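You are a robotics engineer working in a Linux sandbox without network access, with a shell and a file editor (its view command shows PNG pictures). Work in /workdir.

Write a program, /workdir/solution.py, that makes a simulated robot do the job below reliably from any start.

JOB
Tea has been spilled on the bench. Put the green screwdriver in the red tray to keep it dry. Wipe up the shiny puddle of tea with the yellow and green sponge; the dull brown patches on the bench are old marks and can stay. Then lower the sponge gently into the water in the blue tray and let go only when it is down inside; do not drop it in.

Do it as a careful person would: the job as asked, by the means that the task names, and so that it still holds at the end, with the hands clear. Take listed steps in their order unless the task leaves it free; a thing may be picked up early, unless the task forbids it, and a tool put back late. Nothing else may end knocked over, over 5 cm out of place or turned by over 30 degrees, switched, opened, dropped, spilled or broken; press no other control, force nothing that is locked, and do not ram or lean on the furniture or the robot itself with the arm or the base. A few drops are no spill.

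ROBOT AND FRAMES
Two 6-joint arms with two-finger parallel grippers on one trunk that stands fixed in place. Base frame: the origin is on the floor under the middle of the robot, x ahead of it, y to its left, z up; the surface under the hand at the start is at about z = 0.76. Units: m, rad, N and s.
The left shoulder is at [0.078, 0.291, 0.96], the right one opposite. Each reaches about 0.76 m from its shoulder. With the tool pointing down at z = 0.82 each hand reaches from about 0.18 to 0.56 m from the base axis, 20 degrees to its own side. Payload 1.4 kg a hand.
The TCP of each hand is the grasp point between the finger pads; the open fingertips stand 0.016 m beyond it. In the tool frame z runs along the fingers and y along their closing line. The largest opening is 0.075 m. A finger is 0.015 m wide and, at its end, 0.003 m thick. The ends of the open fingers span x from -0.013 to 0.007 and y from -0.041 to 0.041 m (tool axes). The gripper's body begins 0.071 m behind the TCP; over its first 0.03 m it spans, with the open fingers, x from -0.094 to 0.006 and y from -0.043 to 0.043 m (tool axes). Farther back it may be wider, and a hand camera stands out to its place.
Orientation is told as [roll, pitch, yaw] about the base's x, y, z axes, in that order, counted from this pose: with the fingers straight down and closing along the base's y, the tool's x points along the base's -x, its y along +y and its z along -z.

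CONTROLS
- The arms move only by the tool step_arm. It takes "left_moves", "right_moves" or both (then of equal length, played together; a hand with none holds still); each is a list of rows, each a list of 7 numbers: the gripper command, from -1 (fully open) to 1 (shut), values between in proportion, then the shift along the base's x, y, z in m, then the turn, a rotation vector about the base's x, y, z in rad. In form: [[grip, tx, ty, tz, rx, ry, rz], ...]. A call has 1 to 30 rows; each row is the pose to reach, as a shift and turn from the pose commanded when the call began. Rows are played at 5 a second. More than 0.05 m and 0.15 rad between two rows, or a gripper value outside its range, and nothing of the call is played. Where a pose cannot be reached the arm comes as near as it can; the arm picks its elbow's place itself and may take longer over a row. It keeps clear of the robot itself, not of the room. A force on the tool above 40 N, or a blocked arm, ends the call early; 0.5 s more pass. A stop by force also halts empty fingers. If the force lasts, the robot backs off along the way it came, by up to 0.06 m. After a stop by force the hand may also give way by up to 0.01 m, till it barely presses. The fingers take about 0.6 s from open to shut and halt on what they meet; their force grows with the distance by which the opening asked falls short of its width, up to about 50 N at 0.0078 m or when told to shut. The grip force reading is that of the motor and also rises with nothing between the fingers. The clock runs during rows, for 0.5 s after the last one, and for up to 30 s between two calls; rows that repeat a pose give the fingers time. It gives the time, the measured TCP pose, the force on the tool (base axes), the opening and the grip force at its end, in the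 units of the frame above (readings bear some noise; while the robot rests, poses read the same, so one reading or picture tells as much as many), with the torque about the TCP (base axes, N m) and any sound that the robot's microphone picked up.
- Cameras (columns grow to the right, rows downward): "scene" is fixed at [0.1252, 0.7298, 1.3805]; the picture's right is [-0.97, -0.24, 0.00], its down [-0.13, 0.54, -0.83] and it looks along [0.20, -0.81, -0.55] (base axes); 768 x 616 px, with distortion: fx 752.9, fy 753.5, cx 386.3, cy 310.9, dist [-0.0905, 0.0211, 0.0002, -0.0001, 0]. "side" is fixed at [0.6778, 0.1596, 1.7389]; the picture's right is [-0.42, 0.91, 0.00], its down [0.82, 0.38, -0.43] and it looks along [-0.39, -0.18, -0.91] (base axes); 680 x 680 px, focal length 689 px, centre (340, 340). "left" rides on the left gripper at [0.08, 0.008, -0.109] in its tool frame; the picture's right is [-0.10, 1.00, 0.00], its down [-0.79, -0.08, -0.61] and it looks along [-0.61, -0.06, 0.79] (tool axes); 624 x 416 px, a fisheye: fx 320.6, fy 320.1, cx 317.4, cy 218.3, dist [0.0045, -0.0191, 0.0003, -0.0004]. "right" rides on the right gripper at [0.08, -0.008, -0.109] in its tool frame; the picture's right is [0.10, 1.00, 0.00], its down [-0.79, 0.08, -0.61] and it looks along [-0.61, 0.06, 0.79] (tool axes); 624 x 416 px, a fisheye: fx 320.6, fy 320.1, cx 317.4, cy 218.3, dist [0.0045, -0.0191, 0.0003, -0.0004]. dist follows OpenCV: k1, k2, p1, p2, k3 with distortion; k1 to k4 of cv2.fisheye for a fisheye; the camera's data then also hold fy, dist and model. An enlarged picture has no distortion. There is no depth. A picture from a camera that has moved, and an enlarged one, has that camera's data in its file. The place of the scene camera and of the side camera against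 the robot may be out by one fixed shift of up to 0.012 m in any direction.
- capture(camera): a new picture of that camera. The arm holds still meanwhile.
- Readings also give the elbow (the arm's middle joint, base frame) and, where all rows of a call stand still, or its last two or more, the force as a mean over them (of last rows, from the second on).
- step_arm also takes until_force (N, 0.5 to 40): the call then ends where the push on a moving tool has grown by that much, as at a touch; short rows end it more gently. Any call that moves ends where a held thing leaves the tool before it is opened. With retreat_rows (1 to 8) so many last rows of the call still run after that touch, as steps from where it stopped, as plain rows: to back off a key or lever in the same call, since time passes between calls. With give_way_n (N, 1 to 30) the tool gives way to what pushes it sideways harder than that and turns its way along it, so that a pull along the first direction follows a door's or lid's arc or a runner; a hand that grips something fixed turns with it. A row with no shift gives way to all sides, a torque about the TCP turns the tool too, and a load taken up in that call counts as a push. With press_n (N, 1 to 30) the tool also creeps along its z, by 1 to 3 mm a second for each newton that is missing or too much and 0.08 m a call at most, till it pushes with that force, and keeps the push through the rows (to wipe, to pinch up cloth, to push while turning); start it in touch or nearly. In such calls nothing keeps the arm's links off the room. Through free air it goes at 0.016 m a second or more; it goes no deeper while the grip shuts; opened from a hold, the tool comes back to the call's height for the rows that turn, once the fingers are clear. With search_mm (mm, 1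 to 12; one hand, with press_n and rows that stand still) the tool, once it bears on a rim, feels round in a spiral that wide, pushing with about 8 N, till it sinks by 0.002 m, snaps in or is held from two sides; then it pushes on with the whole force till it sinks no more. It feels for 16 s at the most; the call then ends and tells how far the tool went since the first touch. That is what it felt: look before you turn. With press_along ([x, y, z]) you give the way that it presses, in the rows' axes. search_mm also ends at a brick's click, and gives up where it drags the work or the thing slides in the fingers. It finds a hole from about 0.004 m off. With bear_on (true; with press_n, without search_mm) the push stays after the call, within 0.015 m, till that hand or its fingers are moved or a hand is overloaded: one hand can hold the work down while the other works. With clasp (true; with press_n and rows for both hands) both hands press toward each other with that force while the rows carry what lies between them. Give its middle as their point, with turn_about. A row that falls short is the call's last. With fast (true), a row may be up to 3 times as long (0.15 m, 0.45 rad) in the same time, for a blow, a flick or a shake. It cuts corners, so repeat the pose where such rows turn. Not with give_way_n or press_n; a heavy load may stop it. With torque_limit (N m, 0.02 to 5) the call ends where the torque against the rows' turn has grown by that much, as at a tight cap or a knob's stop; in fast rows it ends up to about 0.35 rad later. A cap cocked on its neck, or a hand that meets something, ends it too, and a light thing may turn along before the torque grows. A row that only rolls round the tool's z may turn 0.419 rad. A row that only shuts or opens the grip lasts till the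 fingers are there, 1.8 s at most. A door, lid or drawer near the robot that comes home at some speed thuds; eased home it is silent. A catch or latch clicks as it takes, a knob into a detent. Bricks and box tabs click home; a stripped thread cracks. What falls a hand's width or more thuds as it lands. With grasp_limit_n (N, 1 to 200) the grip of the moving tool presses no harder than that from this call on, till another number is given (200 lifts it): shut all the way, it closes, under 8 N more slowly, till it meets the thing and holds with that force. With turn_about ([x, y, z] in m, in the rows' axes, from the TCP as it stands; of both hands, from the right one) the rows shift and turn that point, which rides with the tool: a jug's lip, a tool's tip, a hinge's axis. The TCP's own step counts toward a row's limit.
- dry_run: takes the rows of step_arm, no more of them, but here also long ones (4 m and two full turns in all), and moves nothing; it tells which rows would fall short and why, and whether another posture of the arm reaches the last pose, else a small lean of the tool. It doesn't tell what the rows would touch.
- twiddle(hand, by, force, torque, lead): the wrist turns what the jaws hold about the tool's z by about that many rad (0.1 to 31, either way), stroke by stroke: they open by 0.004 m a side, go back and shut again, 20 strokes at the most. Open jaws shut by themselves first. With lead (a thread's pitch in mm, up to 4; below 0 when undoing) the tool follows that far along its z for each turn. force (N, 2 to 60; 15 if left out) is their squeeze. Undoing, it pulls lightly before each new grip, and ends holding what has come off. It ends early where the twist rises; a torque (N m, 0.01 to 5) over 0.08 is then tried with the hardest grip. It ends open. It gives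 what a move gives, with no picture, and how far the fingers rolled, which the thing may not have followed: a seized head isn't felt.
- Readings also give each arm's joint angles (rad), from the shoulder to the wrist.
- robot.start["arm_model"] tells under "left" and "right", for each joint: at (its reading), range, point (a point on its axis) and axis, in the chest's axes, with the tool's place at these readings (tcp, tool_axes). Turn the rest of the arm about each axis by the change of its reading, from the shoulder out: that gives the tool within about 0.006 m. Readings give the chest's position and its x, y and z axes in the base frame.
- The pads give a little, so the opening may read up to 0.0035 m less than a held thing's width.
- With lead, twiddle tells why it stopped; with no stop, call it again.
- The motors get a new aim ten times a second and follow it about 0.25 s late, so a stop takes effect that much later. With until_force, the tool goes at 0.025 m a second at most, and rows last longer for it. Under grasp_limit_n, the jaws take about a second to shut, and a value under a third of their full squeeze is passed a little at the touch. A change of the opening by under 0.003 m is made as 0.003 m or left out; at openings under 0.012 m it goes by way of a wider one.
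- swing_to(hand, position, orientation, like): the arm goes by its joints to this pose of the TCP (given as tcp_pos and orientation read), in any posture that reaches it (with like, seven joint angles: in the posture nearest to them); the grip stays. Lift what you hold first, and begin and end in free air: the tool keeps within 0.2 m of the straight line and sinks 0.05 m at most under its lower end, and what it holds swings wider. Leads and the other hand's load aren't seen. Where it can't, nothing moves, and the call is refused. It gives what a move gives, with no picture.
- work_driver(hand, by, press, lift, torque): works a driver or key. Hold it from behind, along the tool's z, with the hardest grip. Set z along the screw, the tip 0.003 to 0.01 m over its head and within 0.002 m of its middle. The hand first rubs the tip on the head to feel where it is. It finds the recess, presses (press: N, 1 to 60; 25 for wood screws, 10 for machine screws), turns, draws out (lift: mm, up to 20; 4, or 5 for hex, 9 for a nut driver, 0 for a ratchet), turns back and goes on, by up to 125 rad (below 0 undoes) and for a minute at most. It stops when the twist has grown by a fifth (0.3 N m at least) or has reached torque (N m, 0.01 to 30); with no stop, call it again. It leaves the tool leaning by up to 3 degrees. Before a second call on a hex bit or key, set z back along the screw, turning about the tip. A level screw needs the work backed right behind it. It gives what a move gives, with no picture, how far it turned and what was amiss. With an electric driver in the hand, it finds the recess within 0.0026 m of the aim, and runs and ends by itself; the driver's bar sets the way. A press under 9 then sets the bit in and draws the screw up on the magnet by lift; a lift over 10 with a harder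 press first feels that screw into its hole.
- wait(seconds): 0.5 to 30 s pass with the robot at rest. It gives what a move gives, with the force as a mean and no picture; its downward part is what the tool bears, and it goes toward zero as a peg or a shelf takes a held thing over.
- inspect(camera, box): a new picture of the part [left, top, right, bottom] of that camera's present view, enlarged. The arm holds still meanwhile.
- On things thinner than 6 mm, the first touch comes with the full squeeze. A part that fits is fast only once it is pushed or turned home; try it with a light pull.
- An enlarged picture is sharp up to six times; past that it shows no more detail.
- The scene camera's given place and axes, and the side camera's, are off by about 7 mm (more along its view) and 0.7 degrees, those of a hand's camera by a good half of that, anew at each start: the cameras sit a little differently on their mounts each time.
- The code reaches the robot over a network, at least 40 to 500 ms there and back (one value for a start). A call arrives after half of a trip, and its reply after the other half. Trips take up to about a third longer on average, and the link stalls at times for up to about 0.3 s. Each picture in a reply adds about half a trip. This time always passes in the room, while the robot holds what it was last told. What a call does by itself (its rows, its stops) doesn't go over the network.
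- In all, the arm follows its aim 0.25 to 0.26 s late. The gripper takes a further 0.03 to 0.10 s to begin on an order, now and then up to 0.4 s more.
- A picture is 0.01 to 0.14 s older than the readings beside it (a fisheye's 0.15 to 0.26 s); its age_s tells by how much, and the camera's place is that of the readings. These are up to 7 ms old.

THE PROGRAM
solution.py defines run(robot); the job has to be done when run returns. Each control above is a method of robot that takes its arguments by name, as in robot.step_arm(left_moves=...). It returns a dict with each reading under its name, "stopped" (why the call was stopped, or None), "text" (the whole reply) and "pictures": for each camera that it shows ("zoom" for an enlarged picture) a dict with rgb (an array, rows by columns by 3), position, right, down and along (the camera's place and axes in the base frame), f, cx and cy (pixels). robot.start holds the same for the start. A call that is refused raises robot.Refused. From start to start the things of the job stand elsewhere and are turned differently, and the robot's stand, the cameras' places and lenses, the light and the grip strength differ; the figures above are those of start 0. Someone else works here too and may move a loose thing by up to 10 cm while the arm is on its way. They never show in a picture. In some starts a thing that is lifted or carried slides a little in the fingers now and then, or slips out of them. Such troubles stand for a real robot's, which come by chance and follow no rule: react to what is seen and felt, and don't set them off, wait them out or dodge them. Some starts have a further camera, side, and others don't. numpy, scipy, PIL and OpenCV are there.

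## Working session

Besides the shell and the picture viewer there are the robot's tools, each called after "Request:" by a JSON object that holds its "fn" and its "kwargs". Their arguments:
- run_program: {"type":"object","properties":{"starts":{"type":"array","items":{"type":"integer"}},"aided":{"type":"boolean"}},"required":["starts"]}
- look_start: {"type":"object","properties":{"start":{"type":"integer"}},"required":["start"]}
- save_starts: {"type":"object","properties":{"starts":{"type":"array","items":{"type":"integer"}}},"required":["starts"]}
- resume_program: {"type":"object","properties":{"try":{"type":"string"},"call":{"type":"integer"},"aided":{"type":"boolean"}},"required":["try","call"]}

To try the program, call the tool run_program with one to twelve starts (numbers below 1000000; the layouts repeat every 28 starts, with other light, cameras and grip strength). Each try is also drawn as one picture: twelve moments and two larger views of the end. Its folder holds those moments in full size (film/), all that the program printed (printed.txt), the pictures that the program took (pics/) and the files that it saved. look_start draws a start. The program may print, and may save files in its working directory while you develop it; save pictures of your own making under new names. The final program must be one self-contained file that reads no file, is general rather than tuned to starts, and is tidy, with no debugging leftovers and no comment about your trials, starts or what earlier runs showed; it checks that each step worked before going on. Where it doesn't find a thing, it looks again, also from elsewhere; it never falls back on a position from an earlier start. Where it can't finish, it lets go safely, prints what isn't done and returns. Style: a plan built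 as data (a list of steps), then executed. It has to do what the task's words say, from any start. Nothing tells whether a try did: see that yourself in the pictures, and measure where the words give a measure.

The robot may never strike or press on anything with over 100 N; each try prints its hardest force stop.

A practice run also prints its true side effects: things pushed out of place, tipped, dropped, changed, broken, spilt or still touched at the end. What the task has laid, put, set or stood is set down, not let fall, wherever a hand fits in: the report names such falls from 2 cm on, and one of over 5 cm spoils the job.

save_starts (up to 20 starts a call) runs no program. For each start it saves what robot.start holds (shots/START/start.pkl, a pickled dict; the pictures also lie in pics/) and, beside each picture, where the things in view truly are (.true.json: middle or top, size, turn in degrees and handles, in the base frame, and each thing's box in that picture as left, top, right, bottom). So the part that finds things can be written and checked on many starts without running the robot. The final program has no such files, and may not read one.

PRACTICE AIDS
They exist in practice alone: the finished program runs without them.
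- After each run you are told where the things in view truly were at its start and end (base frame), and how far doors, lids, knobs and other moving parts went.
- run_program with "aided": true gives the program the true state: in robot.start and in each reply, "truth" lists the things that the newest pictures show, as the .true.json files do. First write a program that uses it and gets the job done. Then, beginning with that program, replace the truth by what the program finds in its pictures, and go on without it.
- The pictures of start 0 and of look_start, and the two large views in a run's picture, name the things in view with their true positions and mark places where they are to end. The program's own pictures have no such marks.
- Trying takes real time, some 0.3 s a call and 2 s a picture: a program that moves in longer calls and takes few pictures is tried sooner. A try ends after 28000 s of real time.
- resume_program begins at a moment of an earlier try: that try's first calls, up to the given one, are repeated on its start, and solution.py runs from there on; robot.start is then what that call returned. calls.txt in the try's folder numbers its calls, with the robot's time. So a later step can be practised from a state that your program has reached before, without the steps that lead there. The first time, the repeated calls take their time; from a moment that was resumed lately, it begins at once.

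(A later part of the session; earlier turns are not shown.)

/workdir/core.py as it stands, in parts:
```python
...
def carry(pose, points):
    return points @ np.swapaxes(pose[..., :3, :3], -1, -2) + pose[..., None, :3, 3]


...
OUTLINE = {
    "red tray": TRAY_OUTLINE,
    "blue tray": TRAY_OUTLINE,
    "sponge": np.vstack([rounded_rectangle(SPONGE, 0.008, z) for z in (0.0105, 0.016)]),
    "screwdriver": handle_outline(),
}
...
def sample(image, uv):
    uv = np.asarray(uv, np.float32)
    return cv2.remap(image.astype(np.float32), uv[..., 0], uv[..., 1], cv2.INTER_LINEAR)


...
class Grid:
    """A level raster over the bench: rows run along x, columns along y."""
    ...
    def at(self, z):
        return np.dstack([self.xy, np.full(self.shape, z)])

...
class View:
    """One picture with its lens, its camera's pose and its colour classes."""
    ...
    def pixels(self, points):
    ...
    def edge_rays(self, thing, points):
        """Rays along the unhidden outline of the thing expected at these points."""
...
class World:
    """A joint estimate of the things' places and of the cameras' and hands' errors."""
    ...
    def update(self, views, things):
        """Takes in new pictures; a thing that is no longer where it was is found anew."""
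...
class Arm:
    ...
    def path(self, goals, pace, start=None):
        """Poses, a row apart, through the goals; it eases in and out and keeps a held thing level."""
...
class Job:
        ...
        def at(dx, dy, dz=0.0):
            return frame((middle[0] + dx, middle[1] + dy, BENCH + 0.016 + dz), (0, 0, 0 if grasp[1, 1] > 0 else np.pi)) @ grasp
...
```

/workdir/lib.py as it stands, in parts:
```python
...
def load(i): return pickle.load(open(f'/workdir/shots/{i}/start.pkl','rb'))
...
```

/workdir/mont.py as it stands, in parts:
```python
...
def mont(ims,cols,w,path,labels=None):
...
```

```bash
cd /workdir && ls runs runs/007_start3 && cut -c1-260 runs/007_start3/printed.txt
```

```text
runs:
003_start0
004_start11
007_start3

runs/007_start3:
calls.txt
film
film.png
log.pkl
pics
printed.txt
solution.py
  look #0 red:srlS e3,3,0 | blu:srlS e3,4,-0 | spo:srlS e2,4,-0 | scr:srlS e2,2,1 | lE [ 1.7 -0.2  1.2] [-0.  5.  5.] | rE [ 1.4  1.  -1.4] [-1. -2.  2.]
   #1 t5.1 l x7  p[0.29, 0.3455, 0.9662] F[2.6, 0.3, 1.3] w0.075 g0.1  
   #2 t7.8 r x9  p[0.2913, -0.3279, 0.9706] F[3.1, 1.3, 2.9] w0.075 g0.1  
  look #6 red:sSlr e4,2,0 | blu:sSl e3,4,-0 | spo:sSl e1,3,-0 | scr:sSlr e2,2,1 | lE [1.3 0.  1. ] [-1.  4.  5.] | rE [ 2.9  0.8 -1.5] [-2.  0.  4.]
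   #9 t15.1 r x8  p[0.3255, -0.1942, 0.864] F[0.0, -1.3, 2.2] w0.075 g0.1  
  look #12 red:sSr e4,3,0 | blu:sS e3,4,-0 | spo:sS e2,4,-0 | scr:sr e2,3,0 | rE [ 2.5  1.5 -1.3] [-2. -2. -4.]
shaft 2.8062747120857225
   #15 t21.1 r x5  p[0.3245, -0.1828, 0.806] F[-0.5, 1.2, 1.7] w0.075 g0.1  
  look #18 red:sS e4,2,0 | blu:sS e3,4,-0 | spo:sS e2,4,-0 | scr:sSr e1,2,-1 | rE [ 2.4  1.4 -0.8] [-3.  0. -2.]
off [ 0.0041 -0.0028 -0.0019] [0.012 0.001 0.035]
   #19 t25.4 r x3  p[0.3246, -0.1882, 0.8046] F[-0.2, -0.2, 2.0] w0.075 g0.0  
  look #22 red:sS e4,2,0 | blu:sS e3,4,-0 | spo:sS e2,3,-0 | scr:sSr e1,2,-1 | rE [ 2.4  1.4 -0.6] [-3.  0. -2.]
off [-0.0004 -0.0001  0.0002] [0.018 0.    0.022]
   #23 t29.9 r x3  p[0.3243, -0.1881, 0.8045] F[0.7, 0.1, 1.7] w0.036 g0.1  
   #24 t32.2 r x6 {'until_force': 10} p[0.3299, -0.1771, 0.7798] F[-1.2, -1.8, 1.3] w0.036 g0.1  
  look #27 red:sS e3,2,0 | blu:sS e3,4,-0 | spo:sS e1,3,-0 | scr:sr e1,3,-2 | rE [ 2.2  1.5 -0.6] [-2.  1. -1.]
down None [-0.0019  0.0008  0.0004] [ 0.01  -0.007 -0.001]
   #28 t37.7 r x6 {'grasp_limit_n': 35} p[0.3302, -0.1766, 0.7795] F[-1.1, -1.4, 0.2] w0.0168 g32.7  
width 0.0168
   #29 t39.6 r x5  p[0.3281, -0.1778, 0.8037] F[-0.5, -0.5, -3.8] w0.0168 g33.4  
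None
  look #32 red:sS e3,2,0 | blu:sS e3,4,-0 | spo:sS e1,3,-0 | rE [ 2.1  1.5 -0.6] [-2.  1. -1.] | held est [ 0.317 -0.195  0.792] tilt [ 0. -0.] true [0.317, -0.197, 0.792] [0.784, 0.8] 1
   #33 t46.4 r x17  p[0.6176, -0.0081, 0.8459] F[-10.9, -6.5, -0.3] w0.0168 g33.1  
None
  look #36 red:sSr e3,3,0 | blu:sSr e2,4,-0 | spo:sS e1,4,-0 | rE [1.9 1.1 0.4] [ 1. -2. -3.] | held est [ 0.6   -0.002  0.832] tilt [ -1. -15.] true [0.602, -0.007, 0.83] [0.819, 0.842] 13
   #37 t50.5 r x3  p[0.6063, -0.0085, 0.8232] F[5.9, 3.0, -1.3] w0.0168 g33.0  
None
   #38 t52.3 r x5  p[0.6092, -0.0052, 0.8002] F[-0.5, -1.5, -0.7] w0.0168 g32.8  
None
  look #41 red:sSr e3,3,0 | blu:sS e2,4,-0 | spo:sS e1,4,-0 | rE [1.8 1.2 0.5] [ 1. -3. -4.] | held est [0.592 0.    0.785] tilt [ -0. -16.] true [0.594, -0.005, 0.784] [0.773, 0.795] 14
   #42 t56.5 r x5 {'until_force': 8} p[0.6097, -0.0055, 0.8] F[-0.6, -0.7, -0.4] w0.0168 g33.1 STOP stopped in row 4 (right hand): the force on the tool changed by as much as was asked; the commanded pose now lies on the row's line, as far along as the tool go
lower 0.004 stopped in row 4 (right hand): the force on the tool changed by as much as was asked; the commanded pose now lies on the row's line, as far along as the tool got [-0.0004 -0.0009  0.014 ] [-0.6 -0.7 -0.4]
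   #43 t57.8 r x7 {'until_force': 8} p[0.61, -0.0064, 0.7992] F[4.1, 1.2, 0.1] w0.0168 g32.6 STOP stopped in row 2 (right hand): the force on the tool changed by as much as was asked; the commanded pose now lies on the row's line, as far along as the tool got 
lower -0.002 stopped in row 2 (right hand): the force on the tool changed by as much as was asked; the commanded pose now lies on the row's line, as far along as the tool got [-0.0001 -0.0018  0.0132] [4.1 1.2 0.1]
   #44 t59.0 r x8 {'until_force': 8} p[0.6087, -0.0057, 0.7976] F[3.9, 2.5, -0.4] w0.0168 g32.8 STOP stopped in row 2 (right hand): the force on the tool changed by as much as was asked; the commanded pose now lies on the row's line, as far along as the tool g
lower -0.008 stopped in row 2 (right hand): the force on the tool changed by as much as was asked; the commanded pose now lies on the row's line, as far along as the tool got [-0.0014 -0.0011  0.0116] [ 3.9  2.5 -0.4]
  look #47 red:sSr e3,3,0 | blu:sS e2,4,-0 | spo:sS e1,4,-0 | rE [1.8 1.2 0.5] [ 1. -3. -4.] | held est [0.591 0.    0.783] tilt [ -0. -16.] true [0.593, -0.005, 0.782] [0.771, 0.792] 14
   #48 t64.3 r x4  p[0.6087, -0.0066, 0.7972] F[-0.3, 0.0, -0.1] w0.0297 g0.0  
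   #49 t66.8 r x8  p[0.5856, -0.011, 0.8702] F[-0.4, -0.4, -1.4] w0.0297 g0.1  
None
  look #52 red:sSr e3,3,0 | blu:sSr e2,4,-0 | spo:sS e1,4,-0 | scr:sr e17,1,-0 | rE [1.9 1.3 0.5] [ 2. -2. -4.]
   #53 t73.3 r x14  p[0.2919, -0.3237, 0.9847] F[3.1, 1.7, 1.0] w0.075 g0.1  
  look #57 red:sSl e3,3,0 | blu:sSl e3,4,-0 | spo:sSl e1,4,-0 | scr:sSlr e13,1,0 | lE [1.1 0.  1. ] [-2.  5.  4.] | rE [ 2.  -0.3 -1.3] [ 3. -3. -2.]
   #62 t81.4 l x7  p[0.3747, 0.2512, 0.8672] F[0.5, 0.6, 0.9] w0.075 g0.0  
  look #65 red:sSl e3,2,0 | blu:sSl e3,4,-0 | spo:sSl e2,4,-0 | scr:sSl e11,1,1 | lE [1.  0.2 1.6] [-1.  7.  2.]
   #69 t88.0 l x5  p[0.3866, 0.2318, 0.8159] F[-2.1, 0.6, 0.6] w0.075 g0.1  
  look #72 red:sS e3,2,0 | blu:sS e3,4,-0 | spo:sSl e1,4,-0 | scr:sS e9,1,1 | lE [0.9 0.1 1.6] [-1.  7.  2.]
off [-0.0033  0.0026 -0.0009] [-0.016 -0.006  0.005]
   #73 t92.4 l x3  p[0.3902, 0.2313, 0.8165] F[-2.9, 0.8, 0.8] w0.075 g0.2  
  look #76 red:sS e3,2,0 | blu:sS e3,4,-0 | spo:sSl e2,4,-0 | scr:sS e9,1,2 | lE [0.8 0.1 1.7] [-1.  7.  2.]
off [-0.0001  0.0008 -0.0014] [-0.003  0.001 -0.   ]
   #77 t97.9 l x7 {'until_force': 10} p[0.4027, 0.2217, 0.7848] F[-2.4, 1.1, 1.2] w0.075 g0.1  
  look #80 red:sS e3,2,0 | blu:sS e3,4,-0 | spo:sSl e1,4,-0 | scr:sS e8,1,2 | lE [ 0.8 -0.1  1.6] [0. 7. 2.]
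down None [ 0.0013 -0.0005 -0.    ] [ 0.001  0.006 -0.001]
   #81 t105.9 l x6 {'grasp_limit_n': 15} p[0.4065, 0.221, 0.7865] F[-0.8, 0.2, 2.7] w0.0351 g9.1  
width 0.0351
   #82 t107.8 l x5  p[0.4017, 0.2223, 0.8088] F[0.1, 0.2, -2.3] w0.0324 g9.1  
None
  look #85 red:sS e3,2,0 | blu:sS e3,4,-0 | scr:sS e8,1,3 | lE [ 0.8 -0.1  1.6] [0. 6. 2.] | held est [0.405 0.226 0.8  ] tilt [1. 0.] true [0.402, 0.223, 0.795] 0.815 
   #86 t112.9 r x8  p[0.3121, -0.2191, 0.9239] F[-1.8, -0.4, -0.6] w0.075 g0.1  
   #87 t115.6 l x9  p[0.3794, 0.0658, 0.8214] F[-3.2, 3.7, 0.5] w0.0324 g9.3  
None
  look #91 red:sSr e3,2,0 | blu:sS e3,4,-0 | scr:sS e8,1,3 | lE [ 0.7 -0.   1.4] [0. 5. 2.] | rE [ 2.1  1.3 -1.5] [ 0. -4. -4.] | held est [0.384 0.071 0.812] tilt [-1. -0.] true [0.382, 0.07, 0.807] 0.827 
   #92 t121.3 l x8 {'until_force': 8} p[0.3818, 0.065, 0.7973] F[-1.0, 1.1, 2.2] w0.0324 g10.0  
lower 0.008 None [ 0.0041 -0.0018  0.0121] [-1.   1.1  2.2]
   #93 t123.2 l x5 {'until_force': 8} p[0.3794, 0.0645, 0.7901] F[-1.3, 0.0, 3.4] w0.0324 g9.2  
lower 0.002 None [ 0.0017 -0.0023  0.0049] [-1.3  0.   3.4]
   #94 t124.9 l x4 {'until_force': 8} p[0.3805, 0.0637, 0.7863] F[-0.9, 1.1, 6.5] w0.0327 g10.6  
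lower -0.004 None [ 0.0028 -0.0031  0.0011] [-0.9  1.1  6.5]
  look #98 red:sSr e3,2,0 | blu:sS e3,4,-0 | scr:sS e8,1,3 | lE [ 0.7 -0.   1.4] [0. 5. 2.] | rE [ 2.   1.3 -1.5] [ 0. -4. -4.] | held est [0.385 0.069 0.777] tilt [-1.  1.] true [0.382, 0.067, 0.777] 0.793 
   #99 t130.7 l x8 {'press_n': 5, 'press_along': [0, 0, -1]} p[0.3831, 0.0231, 0.7828] F[-2.6, 8.0, 6.8] w0.0327 g10.7  
stroke None [ 0.0026  0.0194 -0.0035] [-2.6  8.   6.8]
  look #103 red:sSr e3,2,0 | blu:sS e3,4,-0 | scr:sS e8,0,4 | lE [ 0.6 -0.   1.3] [0. 5. 2.] | rE [ 2.   1.3 -1.5] [ 0. -4. -4.] | held est [0.387 0.028 0.774] tilt [-1. -3.] true [0.388, 0.031, 0.776] 0.794 
   #104 t136.5 l x8  p[0.3662, 0.0925, 0.7986] F[5.2, -4.2, -3.3] w0.0324 g9.5  
  look #108 red:sSr e3,2,0 | blu:sS e3,4,-0 | scr:sS e8,1,4 | lE [ 0.6 -0.   1.3] [0. 4. 1.] | rE [ 2.   1.3 -1.5] [ 0. -4. -4.] | held est [0.37  0.096 0.789] tilt [2. 2.] true [0.367, 0.095, 0.784] 0.804 
   #109 t141.3 l x4  p[0.3785, 0.0701, 0.8207] F[-2.5, 2.8, -0.4] w0.0324 g8.9  
None
  look #113 red:sSr e3,2,0 | blu:sS e3,3,-0 | scr:sS e7,1,4 | lE [ 0.6 -0.   1.3] [0. 4. 1.] | rE [ 2.   1.3 -1.5] [ 0. -4. -4.] | held est [0.383 0.074 0.811] tilt [-1.  1.] true [0.381, 0.074, 0.807] 0.826 
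   #114 t147.0 l x8 {'until_force': 8} p[0.3775, 0.0681, 0.7941] F[-1.2, 1.6, 0.8] w0.0324 g9.4  
lower 0.008 None [-0.0003 -0.      0.0085] [-1.2  1.6  0.8]
   #115 t148.7 l x4 {'until_force': 8} p[0.3797, 0.0667, 0.7905] F[-1.2, 2.4, 3.0] w0.0324 g9.2  
lower 0.002 None [ 0.0019 -0.0014  0.0049] [-1.2  2.4  3. ]
   #116 t150.4 l x4 {'until_force': 8} p[0.3802, 0.0658, 0.7871] F[-0.7, 1.0, 5.5] w0.0327 g10.1  
lower -0.004 None [ 0.0024 -0.0023  0.0015] [-0.7  1.   5.5]
  look #120 red:sSr e3,2,0 | blu:sS e3,3,-0 | scr:sS e7,0,4 | lE [ 0.6 -0.   1.2] [0. 4. 1.] | rE [ 2.   1.3 -1.5] [ 0. -4. -4.] | held est [0.384 0.07  0.778] tilt [-1.  0.] true [0.383, 0.071, 0.777] 0.794 
   #121 t157.1 l x12 {'press_n': 5, 'press_along': [0, 0, -1]} p[0.3877, -0.0291, 0.7843] F[-2.4, 7.9, 6.0] w0.0327 g10.6  
stroke None [ 0.0075  0.0151 -0.0028] [-2.4  7.9  6. ]
  look #125 red:sSr e3,2,0 | blu:sS e3,3,-0 | scr:sS e7,0,4 | lE [ 0.6 -0.   1.2] [0. 3. 1.] | rE [ 1.9  1.3 -1.5] [ 0. -4. -3.] | held est [ 0.392 -0.025  0.775] tilt [-2. -3.] true [0.393, -0.021, 0.776] 0.794 
   #126 t163.6 l x11  p[0.3653, 0.095, 0.7959] F[5.1, -4.5, -1.7] w0.0324 g9.6  
  look #130 red:sSr e3,2,0 | blu:sS e3,3,-0 | scr:sS e6,0,4 | lE [ 0.5 -0.   1.1] [0. 3. 1.] | rE [ 1.9  1.3 -1.5] [ 0. -3. -3.] | held est [0.369 0.097 0.786] tilt [3. 2.] true [0.366, 0.097, 0.781] 0.802 
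   #131 t171.2 l x16  p[0.6176, 0.2144, 0.8512] F[-10.5, -0.4, -1.5] w0.0324 g9.3  
None
  look #134 red:sSl e3,2,0 | blu:sSl e3,3,-0 | scr:sS e8,0,3 | lE [0.9 0.3 1.3] [1. 2. 1.] | held est [0.622 0.213 0.841] tilt [-0.  0.] true [0.618, 0.212, 0.837] 0.857 
   #135 t175.3 l x3  p[0.621, 0.21, 0.8448] F[-6.1, 2.1, 0.9] w0.0324 g9.4  
None
   #136 t177.6 l x6  p[0.6188, 0.2076, 0.7951] F[14.2, -0.9, 0.8] w0.0327 g10.0  
None
  look #139 red:sS e3,1,0 | blu:sSl e3,3,-0 | scr:sS e8,-0,3 | lE [1.  0.3 1.4] [ 1.  5. -0.] | held est [0.622 0.21  0.784] tilt [1. 1.] true [0.618, 0.208, 0.782] 0.8 
   #140 t182.0 l x4 {'until_force': 8} p[0.619, 0.207, 0.7967] F[-6.2, 0.1, -0.9] w0.0324 g9.3 STOP stopped in row 4 (left hand): the force on the tool changed by as much as was asked; the commanded pose now lies on the row's line, as far along as the tool got
lower 0.004 stopped in row 4 (left hand): the force on the tool changed by as much as was asked; the commanded pose now lies on the row's line, as far along as the tool got [-0.0019  0.0032  0.0067] [-6.2  0.1 -0.9]
   #141 t183.6 l x5 {'until_force': 8} p[0.6201, 0.2073, 0.7962] F[12.1, -1.2, 1.2] w0.0324 g9.7 STOP stopped in row 4 (left hand): the force on the tool changed by as much as was asked; the commanded pose now lies on the row's line, as far along as the tool g
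lower -0.002 stopped in row 4 (left hand): the force on the tool changed by as much as was asked; the commanded pose now lies on the row's line, as far along as the tool got [-0.0008  0.0035  0.0062] [12.1 -1.2  1.2]
   #142 t184.9 l x6 {'until_force': 8} p[0.6209, 0.2068, 0.7955] F[7.3, -0.7, 1.6] w0.0324 g9.4 STOP stopped in row 2 (left hand): the force on the tool changed by as much as was asked; the commanded pose now lies on the row's line, as far along as the tool go
lower -0.008 stopped in row 2 (left hand): the force on the tool changed by as much as was asked; the commanded pose now lies on the row's line, as far along as the tool got [-0.      0.003   0.0055] [ 7.3 -0.7  1.6]
  look #145 red:sS e3,1,0 | blu:sSl e3,3,-0 | scr:sS e7,-0,3 | lE [1.  0.3 1.4] [ 1.  5. -0.] | held est [0.625 0.209 0.784] tilt [ 0. -0.] true [0.621, 0.207, 0.782] 0.8 
   #146 t190.0 l x4  p[0.6206, 0.2074, 0.7973] F[-8.0, 0.6, -0.6] w0.075 g0.1  
   #147 t192.5 l x8  p[0.6089, 0.2181, 0.8854] F[-6.4, -0.2, -1.0] w0.075 g0.0  
None
  look #150 red:sSl e3,1,0 | blu:sSl e3,3,-0 | spo:sSl e3,3,-0 | scr:sS e7,-0,4 | lE [0.8 0.3 1.5] [1. 3. 1.]
   #151 t199.0 l x11  p[0.2901, 0.348, 0.9637] F[3.0, -0.4, 0.8] w0.075 g0.2  
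  look #155 red:sSlr e3,1,0 | blu:sSl e3,3,-0 | spo:sSl e3,3,-1 | scr:sSl e7,0,4 | lE [ 0.2 -0.   0.8] [ 3.  4. -2.] | rE [ 1.9  1.3 -1.4] [ 0. -4. -3.]
```

View /workdir/runs/007_start3/film.png

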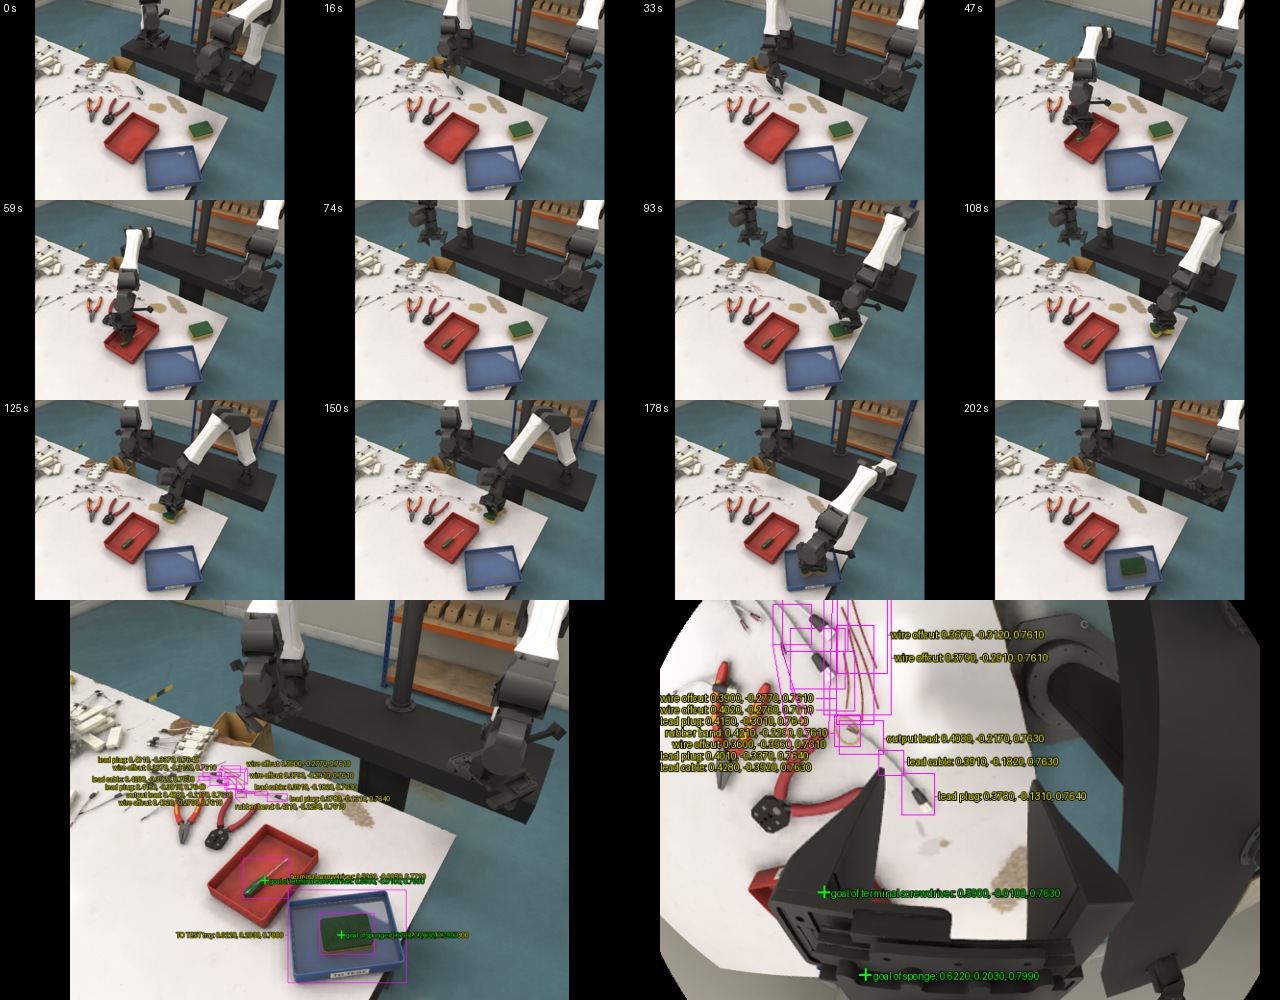

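```bash
cd /workdir && ls runs/007_start3/pics | grep png | tr '\n' ' ' ; cat mont.py; cat summ.py
```

```text
000_left.png 000_right.png 000_scene.png 000_side.png 004_scene.png 005_side.png 006_left.png 007_right.png 012_scene.png 013_side.png 014_right.png 019_scene.png 020_side.png 021_right.png 023_scene.png 024_side.png 025_right.png 029_scene.png 030_side.png 031_right.png 035_scene.png 036_side.png 037_right.png 040_scene.png 041_side.png 042_right.png 046_scene.png 047_side.png 048_right.png 053_scene.png 054_side.png 055_right.png 059_scene.png 060_side.png 061_right.png 064_scene.png 065_side.png 066_left.png 067_right.png 074_scene.png 075_side.png 076_left.png 082_scene.png 083_side.png 084_left.png 086_scene.png 087_side.png 088_left.png 091_scene.png 092_side.png 093_left.png 097_scene.png 098_side.png 099_left.png 103_scene.png 104_side.png 105_left.png 106_right.png 111_scene.png 112_side.png 113_left.png 114_right.png 116_scene.png 117_side.png 118_left.png 119_right.png 121_scene.png 122_side.png 123_left.png 124_right.png 126_scene.png 127_side.png 128_left.png 129_right.png 134_scene.png 135_side.png 136_left.png 137_right.png 139_scene.png 140_side.png 141_left.png 142_right.png 144_scene.png 145_side.png 146_left.png 147_right.png 149_scene.png 150_side.png 151_left.png 154_scene.png 155_side.png 156_left.png 160_scene.png 161_side.png 162_left.png 165_scene.png 166_side.png 167_left.png 169_scene.png 170_side.png 171_left.png 172_right.png import pickle,sys,cv2,numpy as np
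def mont(ims,cols,w,path,labels=None):
    out=[]
    h=int(max(im.shape[0]*w/im.shape[1] for im in ims))
    for i,im in enumerate(ims):
        r=cv2.resize(im,(w,int(im.shape[0]*w/im.shape[1])),interpolation=cv2.INTER_AREA)
        if r.ndim==2: r=np.dstack([r]*3)
        c=np.zeros((h,w,3),np.uint8); c[:r.shape[0]]=r[:h]
        if labels: cv2.putText(c,str(labels[i]),(4,18),0,0.6,(255,0,255),2)
        out.append(c)
    while len(out)%cols: out.append(np.zeros((h,w,3),np.uint8))
    M=np.vstack([np.hstack(out[i:i+cols]) for i in range(0,len(out),cols)])
    cv2.imwrite(path,M[...,::-1])
if __name__=='__main__':
    cam=sys.argv[1]; ids=range(int(sys.argv[2]),int(sys.argv[3]))
    ims=[pickle.load(open(f'shots/{i}/start.pkl','rb'))['pictures'][cam]['rgb'] for i in ids]
    mont(ims,int(sys.argv[4]),int(sys.argv[5]),f'tmp/m_{cam}_{sys.argv[2]}.png',list(ids))
import pickle,json,glob,sys,os
import numpy as np
for i in range(40):
    if not os.path.exists(f'shots/{i}/start.pkl'): continue
    s=pickle.load(open(f'shots/{i}/start.pkl','rb'))
    th={}
    for f in glob.glob(f'shots/{i}/pics/*.true.json'):
        for t in json.load(open(f))['things']:
            th.setdefault(t['name'],t)
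    def g(n):
        t=th.get(n)
        if not t: return None
        return (t.get('centre') or t.get('top')), t.get('yaw')
    print(i,list(s['pictures'].keys())[3:], 'sd',g('terminal screwdriver'),'red',g('tray reject'),'blue',g('TO TEST tray'),'sp',g('sponge'))
    print('    ',sorted(set(th)-{'terminal screwdriver','tray reject','TO TEST tray','sponge'}), s['pictures']['scene']['position'])
```

```bash
cd /workdir && cat > logv.py <<'EOF'
import pickle, cv2, numpy as np
import core as C
from mont import mont
def looks(run):
    start, LOG = pickle.load(open(run+'/log.pkl','rb'))
    pics = dict(start['pictures']); out=[]; n=0; last=start
    for e in LOG:
        if e[0]=='look':
            vs={}
            for c,pose in e[1].items():
                p=pics[c]
                if not isinstance(p,dict):
                    p=dict(p[0],rgb=cv2.imdecode(p[1],1))
                vs[c]=(p,pose)
            out.append(dict(n=n,pics=vs,arms=e[2],x=e[3],last=last))
        else:
            n+=1
            pics.update(e[3])
            if 'left_tcp_pos' in e[2]: last=e[2]
    return start,LOG,out
def view(l,c):
    p,pose=l['pics'][c]; v=C.View(c,p); v.pose=pose; v.rgb=np.asarray(p['rgb']); return v
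def ortho(v,lo,hi,step=0.001,z=0.76):
    g=C.Grid(lo,hi,step)
    return np.clip(C.sample(v.rgb,v.pixels(g.at(z))),0,255).astype(np.uint8)
EOF
cat > tmp/t1.py <<'EOF'
import sys; sys.path.insert(0,'/workdir')
from logv import *
s,L,ls=looks('runs/007_start3')
ims=[];lab=[]
for l in ls:
    if l['n'] in (57,91,108,113,130,155):
        for c in ('scene','side','left','right'):
            if c in l['pics']:
                ims.append(ortho(view(l,c),(0.28,-0.14),(0.48,0.12),0.0008)); lab.append(f"{l['n']} {c}")
mont(ims,4,330,'tmp/m1.png',lab)
EOF
python3 tmp/t1.py
```

```text
(no output)
```

View /workdir/tmp/m1.png

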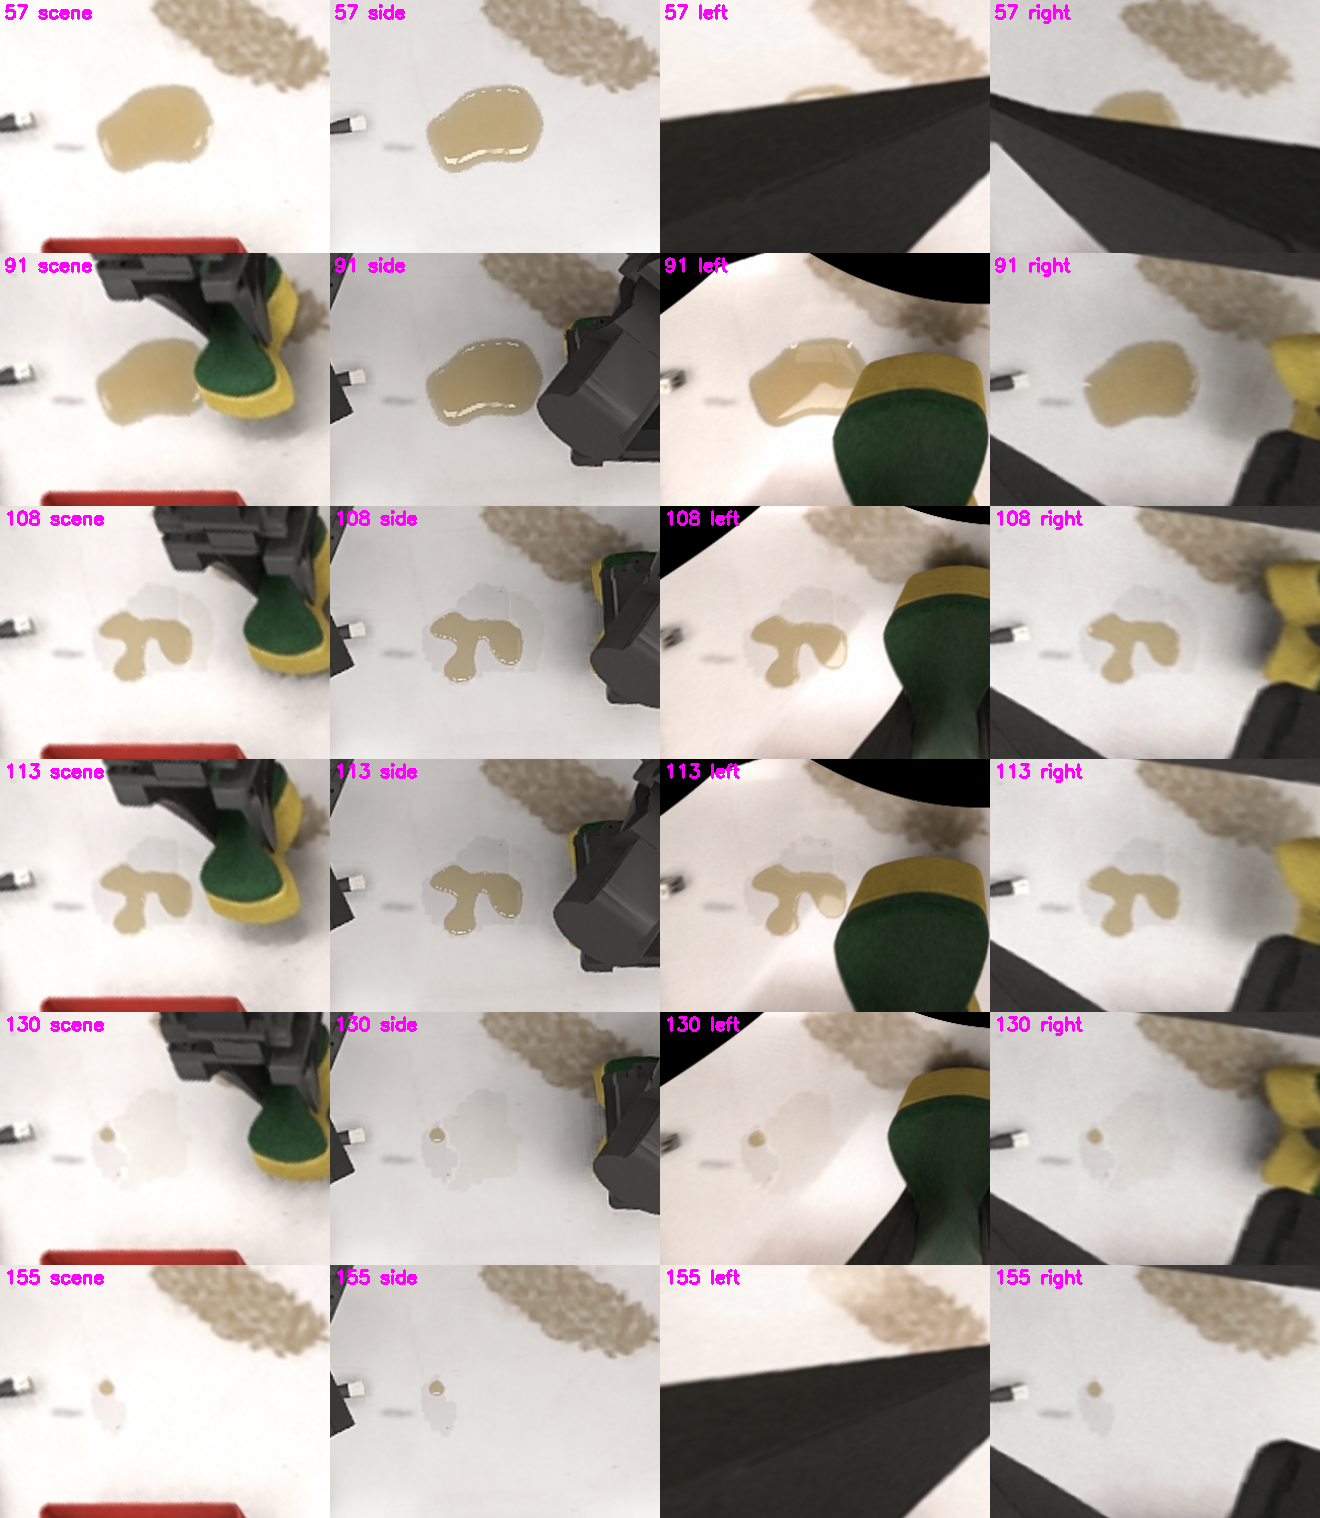

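```bash
cd /workdir && cat > tmp/t2.py <<'EOF'
import sys; sys.path.insert(0,'/workdir')
from logv import *
s,L,ls=looks('runs/007_start3')
for e in L:
    if e[0]=='step_arm' and ('press_n' in e[1] or 'grasp_limit_n' in e[1]):
        print(e[2]['text'][:900].split('truth')[0]); print(list(e[2].keys())); print('---')
        if 'press_n' in e[1]: break
ims=[];lab=[]
for l in ls:
    if l['n'] in (27,32,47,52,80,85,139,150):
        c=[k for k in l['pics'] if k in C.HANDS][0]
        ims.append(view(l,c).rgb); lab.append(f"{l['n']} {c}")
mont(ims,3,480,'tmp/m1.png',lab)
EOF
python3 tmp/t2.py
```

```text
t: 37.7
left_tcp_pos: [0.2893, 0.3459, 0.9659]
left_orientation: [-0.026, 0.0, -0.517]
left_contact_force: [3.0, -0.3, -0.5]
left_mean force: [2.14, -0.25, 0.7]
left_moment: [0.03, 0.03, 0.01]
left_width: 0.075
left_grasp_force: 0.1
left_joint angles: [-0.103, 0.002, 0.0, 1.88, 1.274, 1.55, -0.62]
left_elbow: [0.08, 0.302, 1.224]
right_tcp_pos: [0.3302, -0.1766, 0.7795]
right_orientation: [-0.037, -0.53, 1.122]
right_contact_force: [-1.1, -1.4, 0.2]
right_mean force: [-1.54, -1.28, 0.35]
right_moment: [0.0, -0.05, 0.04]
right_width: 0.0168
right_grasp_force: 32.7
right_joint angles: [0.332, 0.232, 0.0, 2.522, -0.031, 1.23, -0.707]
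right_elbow: [0.1358, -0.274, 1.217]
right joints allow a turn about the tool's z of: [2.967, -1.396]
chest position: [0.0, -0.0001, 0.9599]
chest axes: [[1.0, 0.0, 0.0], [0.0, 1.0, 0.0], [0.0, 0.0, 1.0]]
['stopped', 'text', 't', 'left_tcp_pos', 'left_orientation', 'left_contact_force', 'left_mean force', 'left_moment', 'left_width', 'left_grasp_force', 'left_joint angles', 'left_elbow', 'right_tcp_pos', 'right_orientation', 'right_contact_force', 'right_mean force', 'right_moment', 'right_width', 'right_grasp_force', 'right_joint angles', 'right_elbow', "right joints allow a turn about the tool's z of", 'chest position', 'chest axes', 'truth']
---
t: 105.9
left_tcp_pos: [0.4065, 0.221, 0.7865]
left_orientation: [0.0, -0.456, -0.726]
left_contact_force: [-0.8, 0.2, 2.7]
left_mean force: [-1.02, 0.72, 1.64]
left_moment: [-0.01, 0.04, -0.01]
left_width: 0.0351
left_grasp_force: 9.1
left_joint angles: [0.175, 0.394, 0.0, 2.215, 0.138, 1.337, -0.504]
left_elbow: [0.1789, 0.2792, 1.2039]
right_tcp_pos: [0.2908, -0.3243, 0.9844]
right_orientation: [-0.025, -0.023, 0.58]
right_contact_force: [1.7, 0.2, -0.4]
right_mean force: [2.08, 0.56, 0.68]
right_moment: [0.04, -0.02, -0.03]
right_width: 0.075
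right_grasp_force: 0.1
right_joint angles: [0.003, -0.047, 0.0, 1.852, 1.306, 1.58, -0.576]
right_elbow: [0.068, -0.3, 1.2241]
left joints allow a turn about the tool's z of: [1.571, -2.618]
chest position: [-0.0001, -0.0001, 0.9599]
chest axes: [[1.0, 0.0, 0.0001], [0.0, 1.0, 0.0], [-0.0001, 0.0, 1.0]]
['stopped', 'text', 't', 'left_tcp_pos', 'left_orientation', 'left_contact_force', 'left_mean force', 'left_moment', 'left_width', 'left_grasp_force', 'left_joint angles', 'left_elbow', 'right_tcp_pos', 'right_orientation', 'right_contact_force', 'right_mean force', 'right_moment', 'right_width', 'right_grasp_force', 'right_joint angles', 'right_elbow', "left joints allow a turn about the tool's z of", 'chest position', 'chest axes', 'truth']
---
t: 130.7
left_tcp_pos: [0.3831, 0.0231, 0.7828]
left_orientation: [0.046, -0.455, -0.031]
left_contact_force: [-2.6, 8.0, 6.8]
left_moment: [0.01, -0.05, 0.0]
left_width: 0.0327
left_grasp_force: 10.7
left_joint angles: [0.775, 0.644, 0.0, 1.799, 0.38, 1.908, 0.7]
left_elbow: [0.1881, 0.1749, 1.171]
right_tcp_pos: [0.3123, -0.2188, 0.9238]
right_orientation: [-0.007, 0.042, 1.218]
right_contact_force: [-0.9, -0.9, 0.2]
right_moment: [0.02, 0.06, -0.01]
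right_width: 0.075
right_grasp_force: 0.1
right_joint angles: [0.449, 0.133, 0.0, 1.916, 1.119, 1.604, -0.77]
right_elbow: [0.1089, -0.2762, 1.222]
left joints allow a turn about the tool's z of: [2.793, -1.222]
chest position: [-0.0001, 0.0, 0.9599]
chest axes: [[1.0, 0.0, 0.0001], [0.0, 1.0, -0.0001], [-0.0001, 0.0001, 1.0]]
['stopped', 'text', 't', 'left_tcp_pos', 'left_orientation', 'left_contact_force', 'left_moment', 'left_width', 'left_grasp_force', 'left_joint angles', 'left_elbow', 'right_tcp_pos', 'right_orientation', 'right_contact_force', 'right_moment', 'right_width', 'right_grasp_force', 'right_joint angles', 'right_elbow', "left joints allow a turn about the tool's z of", 'chest position', 'chest axes', 'truth']
---
```

View /workdir/tmp/m1.png

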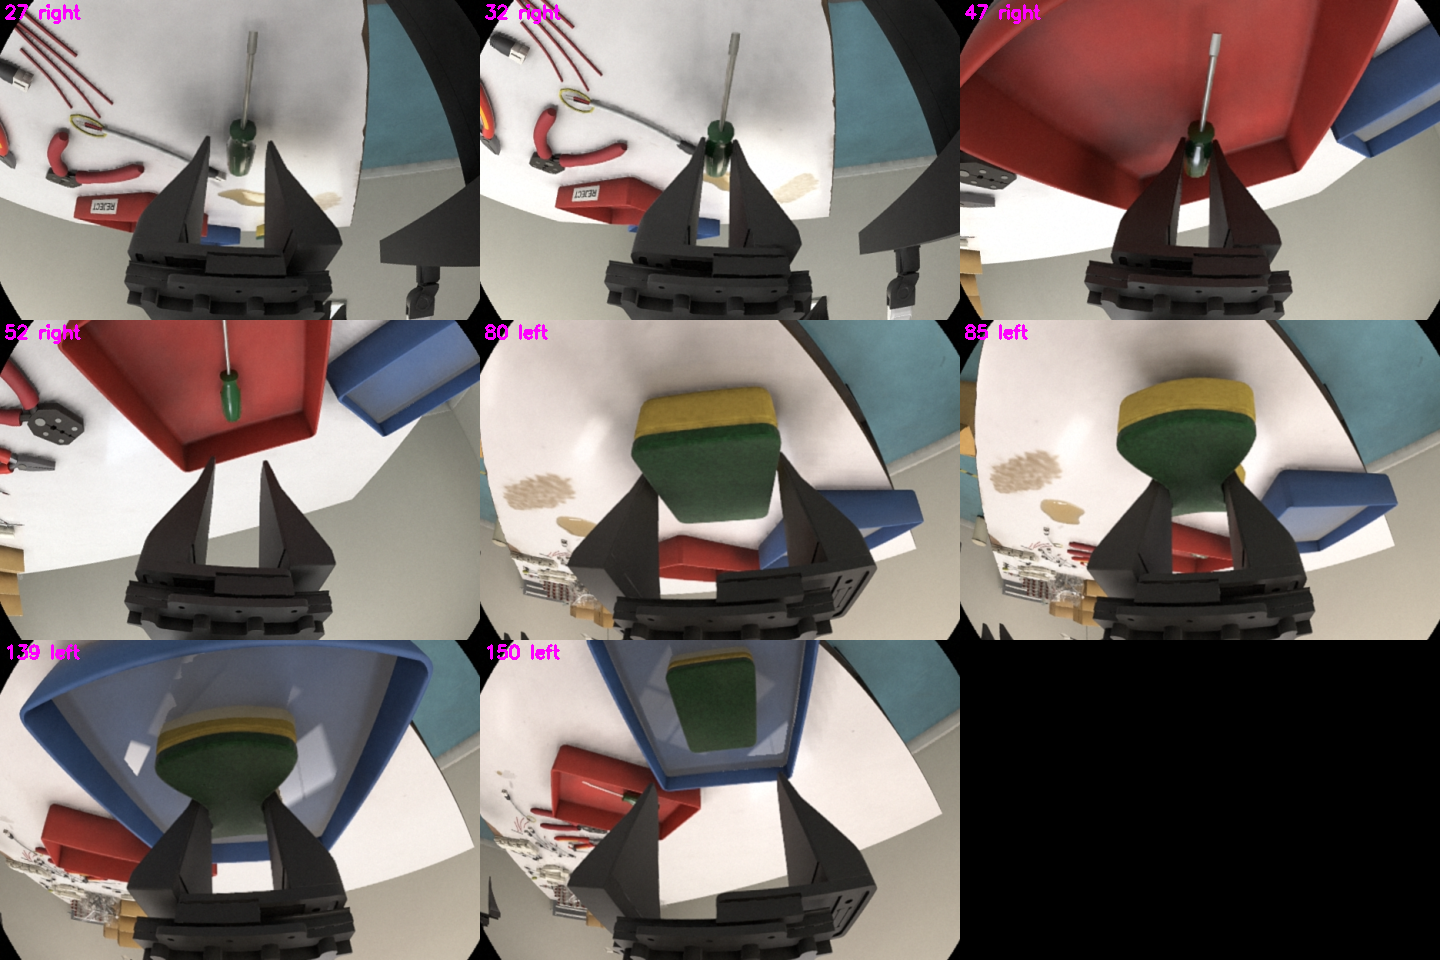

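```bash
cd /workdir && cat > tmp/t3.py <<'EOF'
import sys; sys.path.insert(0,'/workdir')
from logv import *
s,L,ls=looks('runs/007_start3')
n=0
for e in L:
    if e[0]=='look':
        if n>=47 and n<110: print('   est',n,e[3][33:36].round(4))
        continue
    n+=1
    if n>=44 and n<90:
        for t in e[2].get('truth') or []:
            if t['name']=='terminal screwdriver' and e[0]=='capture': print(n,e[1],{k:v for k,v in t.items() if k in('centre','yaw','tilt','foot_top_z','handle','handles','grip')})
print([t for t in s['truth'] if t['name'] in('terminal screwdriver','TO TEST tray','sponge')])
EOF
python3 tmp/t3.py | cut -c1-1800
```

```text
45 {'camera': 'scene'} {'centre': [0.593, -0.005, 0.782], 'yaw': 165.0, 'tilt': 14, 'foot_top_z': [0.771, 0.792]}
46 {'camera': 'side'} {'centre': [0.593, -0.005, 0.782], 'yaw': 165.0, 'tilt': 14, 'foot_top_z': [0.771, 0.792]}
47 {'camera': 'right'} {'centre': [0.593, -0.005, 0.782], 'yaw': 164.0, 'tilt': 14, 'foot_top_z': [0.771, 0.792]}
   est 47 [ 0.3325 -0.1659  4.2305]
50 {'camera': 'scene'} {'centre': [0.592, -0.005, 0.772], 'yaw': 171.0, 'tilt': 0, 'foot_top_z': [0.764, 0.78]}
51 {'camera': 'side'} {'centre': [0.592, -0.005, 0.772], 'yaw': 171.0, 'tilt': 0, 'foot_top_z': [0.764, 0.78]}
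52 {'camera': 'right'} {'centre': [0.592, -0.005, 0.772], 'yaw': 171.0, 'tilt': 0, 'foot_top_z': [0.764, 0.78]}
   est 52 [ 0.6401 -0.009   2.9836]
54 {'camera': 'scene'} {'centre': [0.592, -0.005, 0.772], 'yaw': 171.0, 'tilt': 0, 'foot_top_z': [0.764, 0.78]}
55 {'camera': 'side'} {'centre': [0.592, -0.005, 0.772], 'yaw': 171.0, 'tilt': 0, 'foot_top_z': [0.764, 0.78]}
56 {'camera': 'left'} {'centre': [0.592, -0.005, 0.772], 'yaw': 171.0, 'tilt': 0, 'foot_top_z': [0.764, 0.78]}
57 {'camera': 'right'} {'centre': [0.592, -0.005, 0.772], 'yaw': 171.0, 'tilt': 0, 'foot_top_z': [0.764, 0.78]}
   est 57 [ 0.6361 -0.0084  2.992 ]
63 {'camera': 'scene'} {'centre': [0.592, -0.005, 0.772], 'yaw': 171.0, 'tilt': 0, 'foot_top_z': [0.764, 0.78]}
64 {'camera': 'side'} {'centre': [0.592, -0.005, 0.772], 'yaw': 171.0, 'tilt': 0, 'foot_top_z': [0.764, 0.78]}
65 {'camera': 'left'} {'centre': [0.592, -0.005, 0.772], 'yaw': 171.0, 'tilt': 0, 'foot_top_z': [0.764, 0.78]}
   est 65 [ 0.6342 -0.0085  2.9972]
70 {'camera': 'scene'} {'centre': [0.592, -0.005, 0.772], 'yaw': 171.0, 'tilt': 0, 'foot_top_z': [0.764, 0.78]}
71 {'camera': 'side'} {'centre': [0.592, -0.005, 0.772], 'yaw': 171.0, 'tilt': 0, 'foot_top_z': [0.764, 0.78]}
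72 {'camera': 'left'} {'centre': [0.592, -0.005, 0.772], 'yaw': 171.0, 'tilt': 0, 'foot_top_z': [0.764, 0.78]}
   est 72 [ 0.6325 -0.0087  3.0048]
74 {'camera': 'scene'} {'centre': [0.592, -0.005, 0.772], 'yaw': 171.0, 'tilt': 0, 'foot_top_z': [0.764, 0.78]}
75 {'camera': 'side'} {'centre': [0.592, -0.005, 0.772], 'yaw': 171.0, 'tilt': 0, 'foot_top_z': [0.764, 0.78]}
76 {'camera': 'left'} {'centre': [0.592, -0.005, 0.772], 'yaw': 171.0, 'tilt': 0, 'foot_top_z': [0.764, 0.78]}
   est 76 [ 0.6317 -0.0088  3.0155]
78 {'camera': 'scene'} {'centre': [0.592, -0.005, 0.772], 'yaw': 171.0, 'tilt': 0, 'foot_top_z': [0.764, 0.78]}
79 {'camera': 'side'} {'centre': [0.592, -0.005, 0.772], 'yaw': 171.0, 'tilt': 0, 'foot_top_z': [0.764, 0.78]}
80 {'camera': 'left'} {'centre': [0.592, -0.005, 0.772], 'yaw': 171.0, 'tilt': 0, 'foot_top_z': [0.764, 0.78]}
   est 80 [ 0.6315 -0.009   3.026 ]
83 {'camera': 'scene'} {'centre': [0.592, -0.005, 0.772], 'yaw': 171.0, 'tilt': 0, 'foot_top_z': [0.764, 0.78]}
84 {'camera': 'side'} {'centre': [0.592, -0.005, 0.772], 'yaw': 171.0, 'tilt': 0, 'foot_top_z': [0.764, 0.78]}
85 {'camera': 'left'} {'centre': [0.592, -0.005, 0.772], 'yaw': 171.0, 'tilt': 0, 'foot_top_z': [0.764, 0.78]}
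   est 85 [ 0.6311 -0.0092  3.0374]
88 {'camera': 'scene'} {'centre': [0.592, -0.005, 0.772], 'yaw': 171.0, 'tilt': 0, 'foot_top_z': [0.764, 0.78]}
89 {'camera': 'side'} {'centre': [0.592, -0.005, 0.772], 'yaw': 171.0, 'tilt': 0, 'foot_top_z': [0.764, 0.78]}
   est 91 [ 0.6311 -0.0093  3.0413]
   est 98 [ 0.6311 -0.0094  3.0454]
   est 103 [ 0.6312 -0.0094  3.0471]
   est 108 [ 0.6307 -0.0094  3.0519]
[{'name': 'terminal screwdriver', 'centre': [0.318, -0.197, 0.768], 'size': [0.126, 0.018, 0.016], 'yaw': -116.0, 'tilt': 0, 'foot_top_z': [0.76, 0.776]}, {'name': 'sponge', 'centre': [0.404, 0.222, 0.776], 'corners': [[0.458, 0.216, 0.777], [0.389, 0.274, 0.763], [0.351, 0.228, 0.777], [0.419, 0.17, 0.789]], 'top_z': 0.792}, {'name': 'TO TEST tray', 'centre': [0.622, 0.203, 0.78], 'size': [0.2, 0.15, 0.04], 'yaw': 130.0, 'tilt': 0, 'foot_top_z': [0.76, 0.8]}]
```

```bash
cd /workdir && cat > tmp/t4.py <<'EOF'
import sys; sys.path.insert(0,'/workdir')
from logv import *
s,L,ls=looks('runs/007_start3')
ims=[];lab=[]
for l in ls:
    if l['n'] in (52,57):
        w=C.World(); w.x=l['x'].copy(); w.known=set(C.SIZE)
        for c in l['pics']:
            v=view(l,c)
            pts=C.carry(w.pose('screwdriver'),C.OUTLINE['screwdriver'])
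            u,vv=v.pixels(pts.mean(0)).astype(int)
            if not(40<u<v.rgb.shape[1]-40 and 40<vv<v.rgb.shape[0]-40): continue
            K=5
            im=cv2.resize(v.rgb[vv-40:vv+40,u-40:u+40],None,fx=K,fy=K,interpolation=cv2.INTER_NEAREST).copy()
            h=cv2.convexHull(((v.pixels(pts)-[u-40,vv-40]+.5)*K).astype(np.int32))
            cv2.polylines(im,[h],True,(255,255,0),1)
            r=v.edge_rays('screwdriver',pts)
            if r is not None:
                for p in (v.pixels(r@v.pose[:3,:3].T+v.pose[:3,3])-[u-40,vv-40]+.5)*K: cv2.circle(im,tuple(p.astype(int)),2,(0,255,255),-1)
            ims.append(im);lab.append(f"{l['n']} {c}")
mont(ims,4,400,'tmp/m1.png',lab)
EOF
python3 tmp/t4.py
```

```text
(no output)
```

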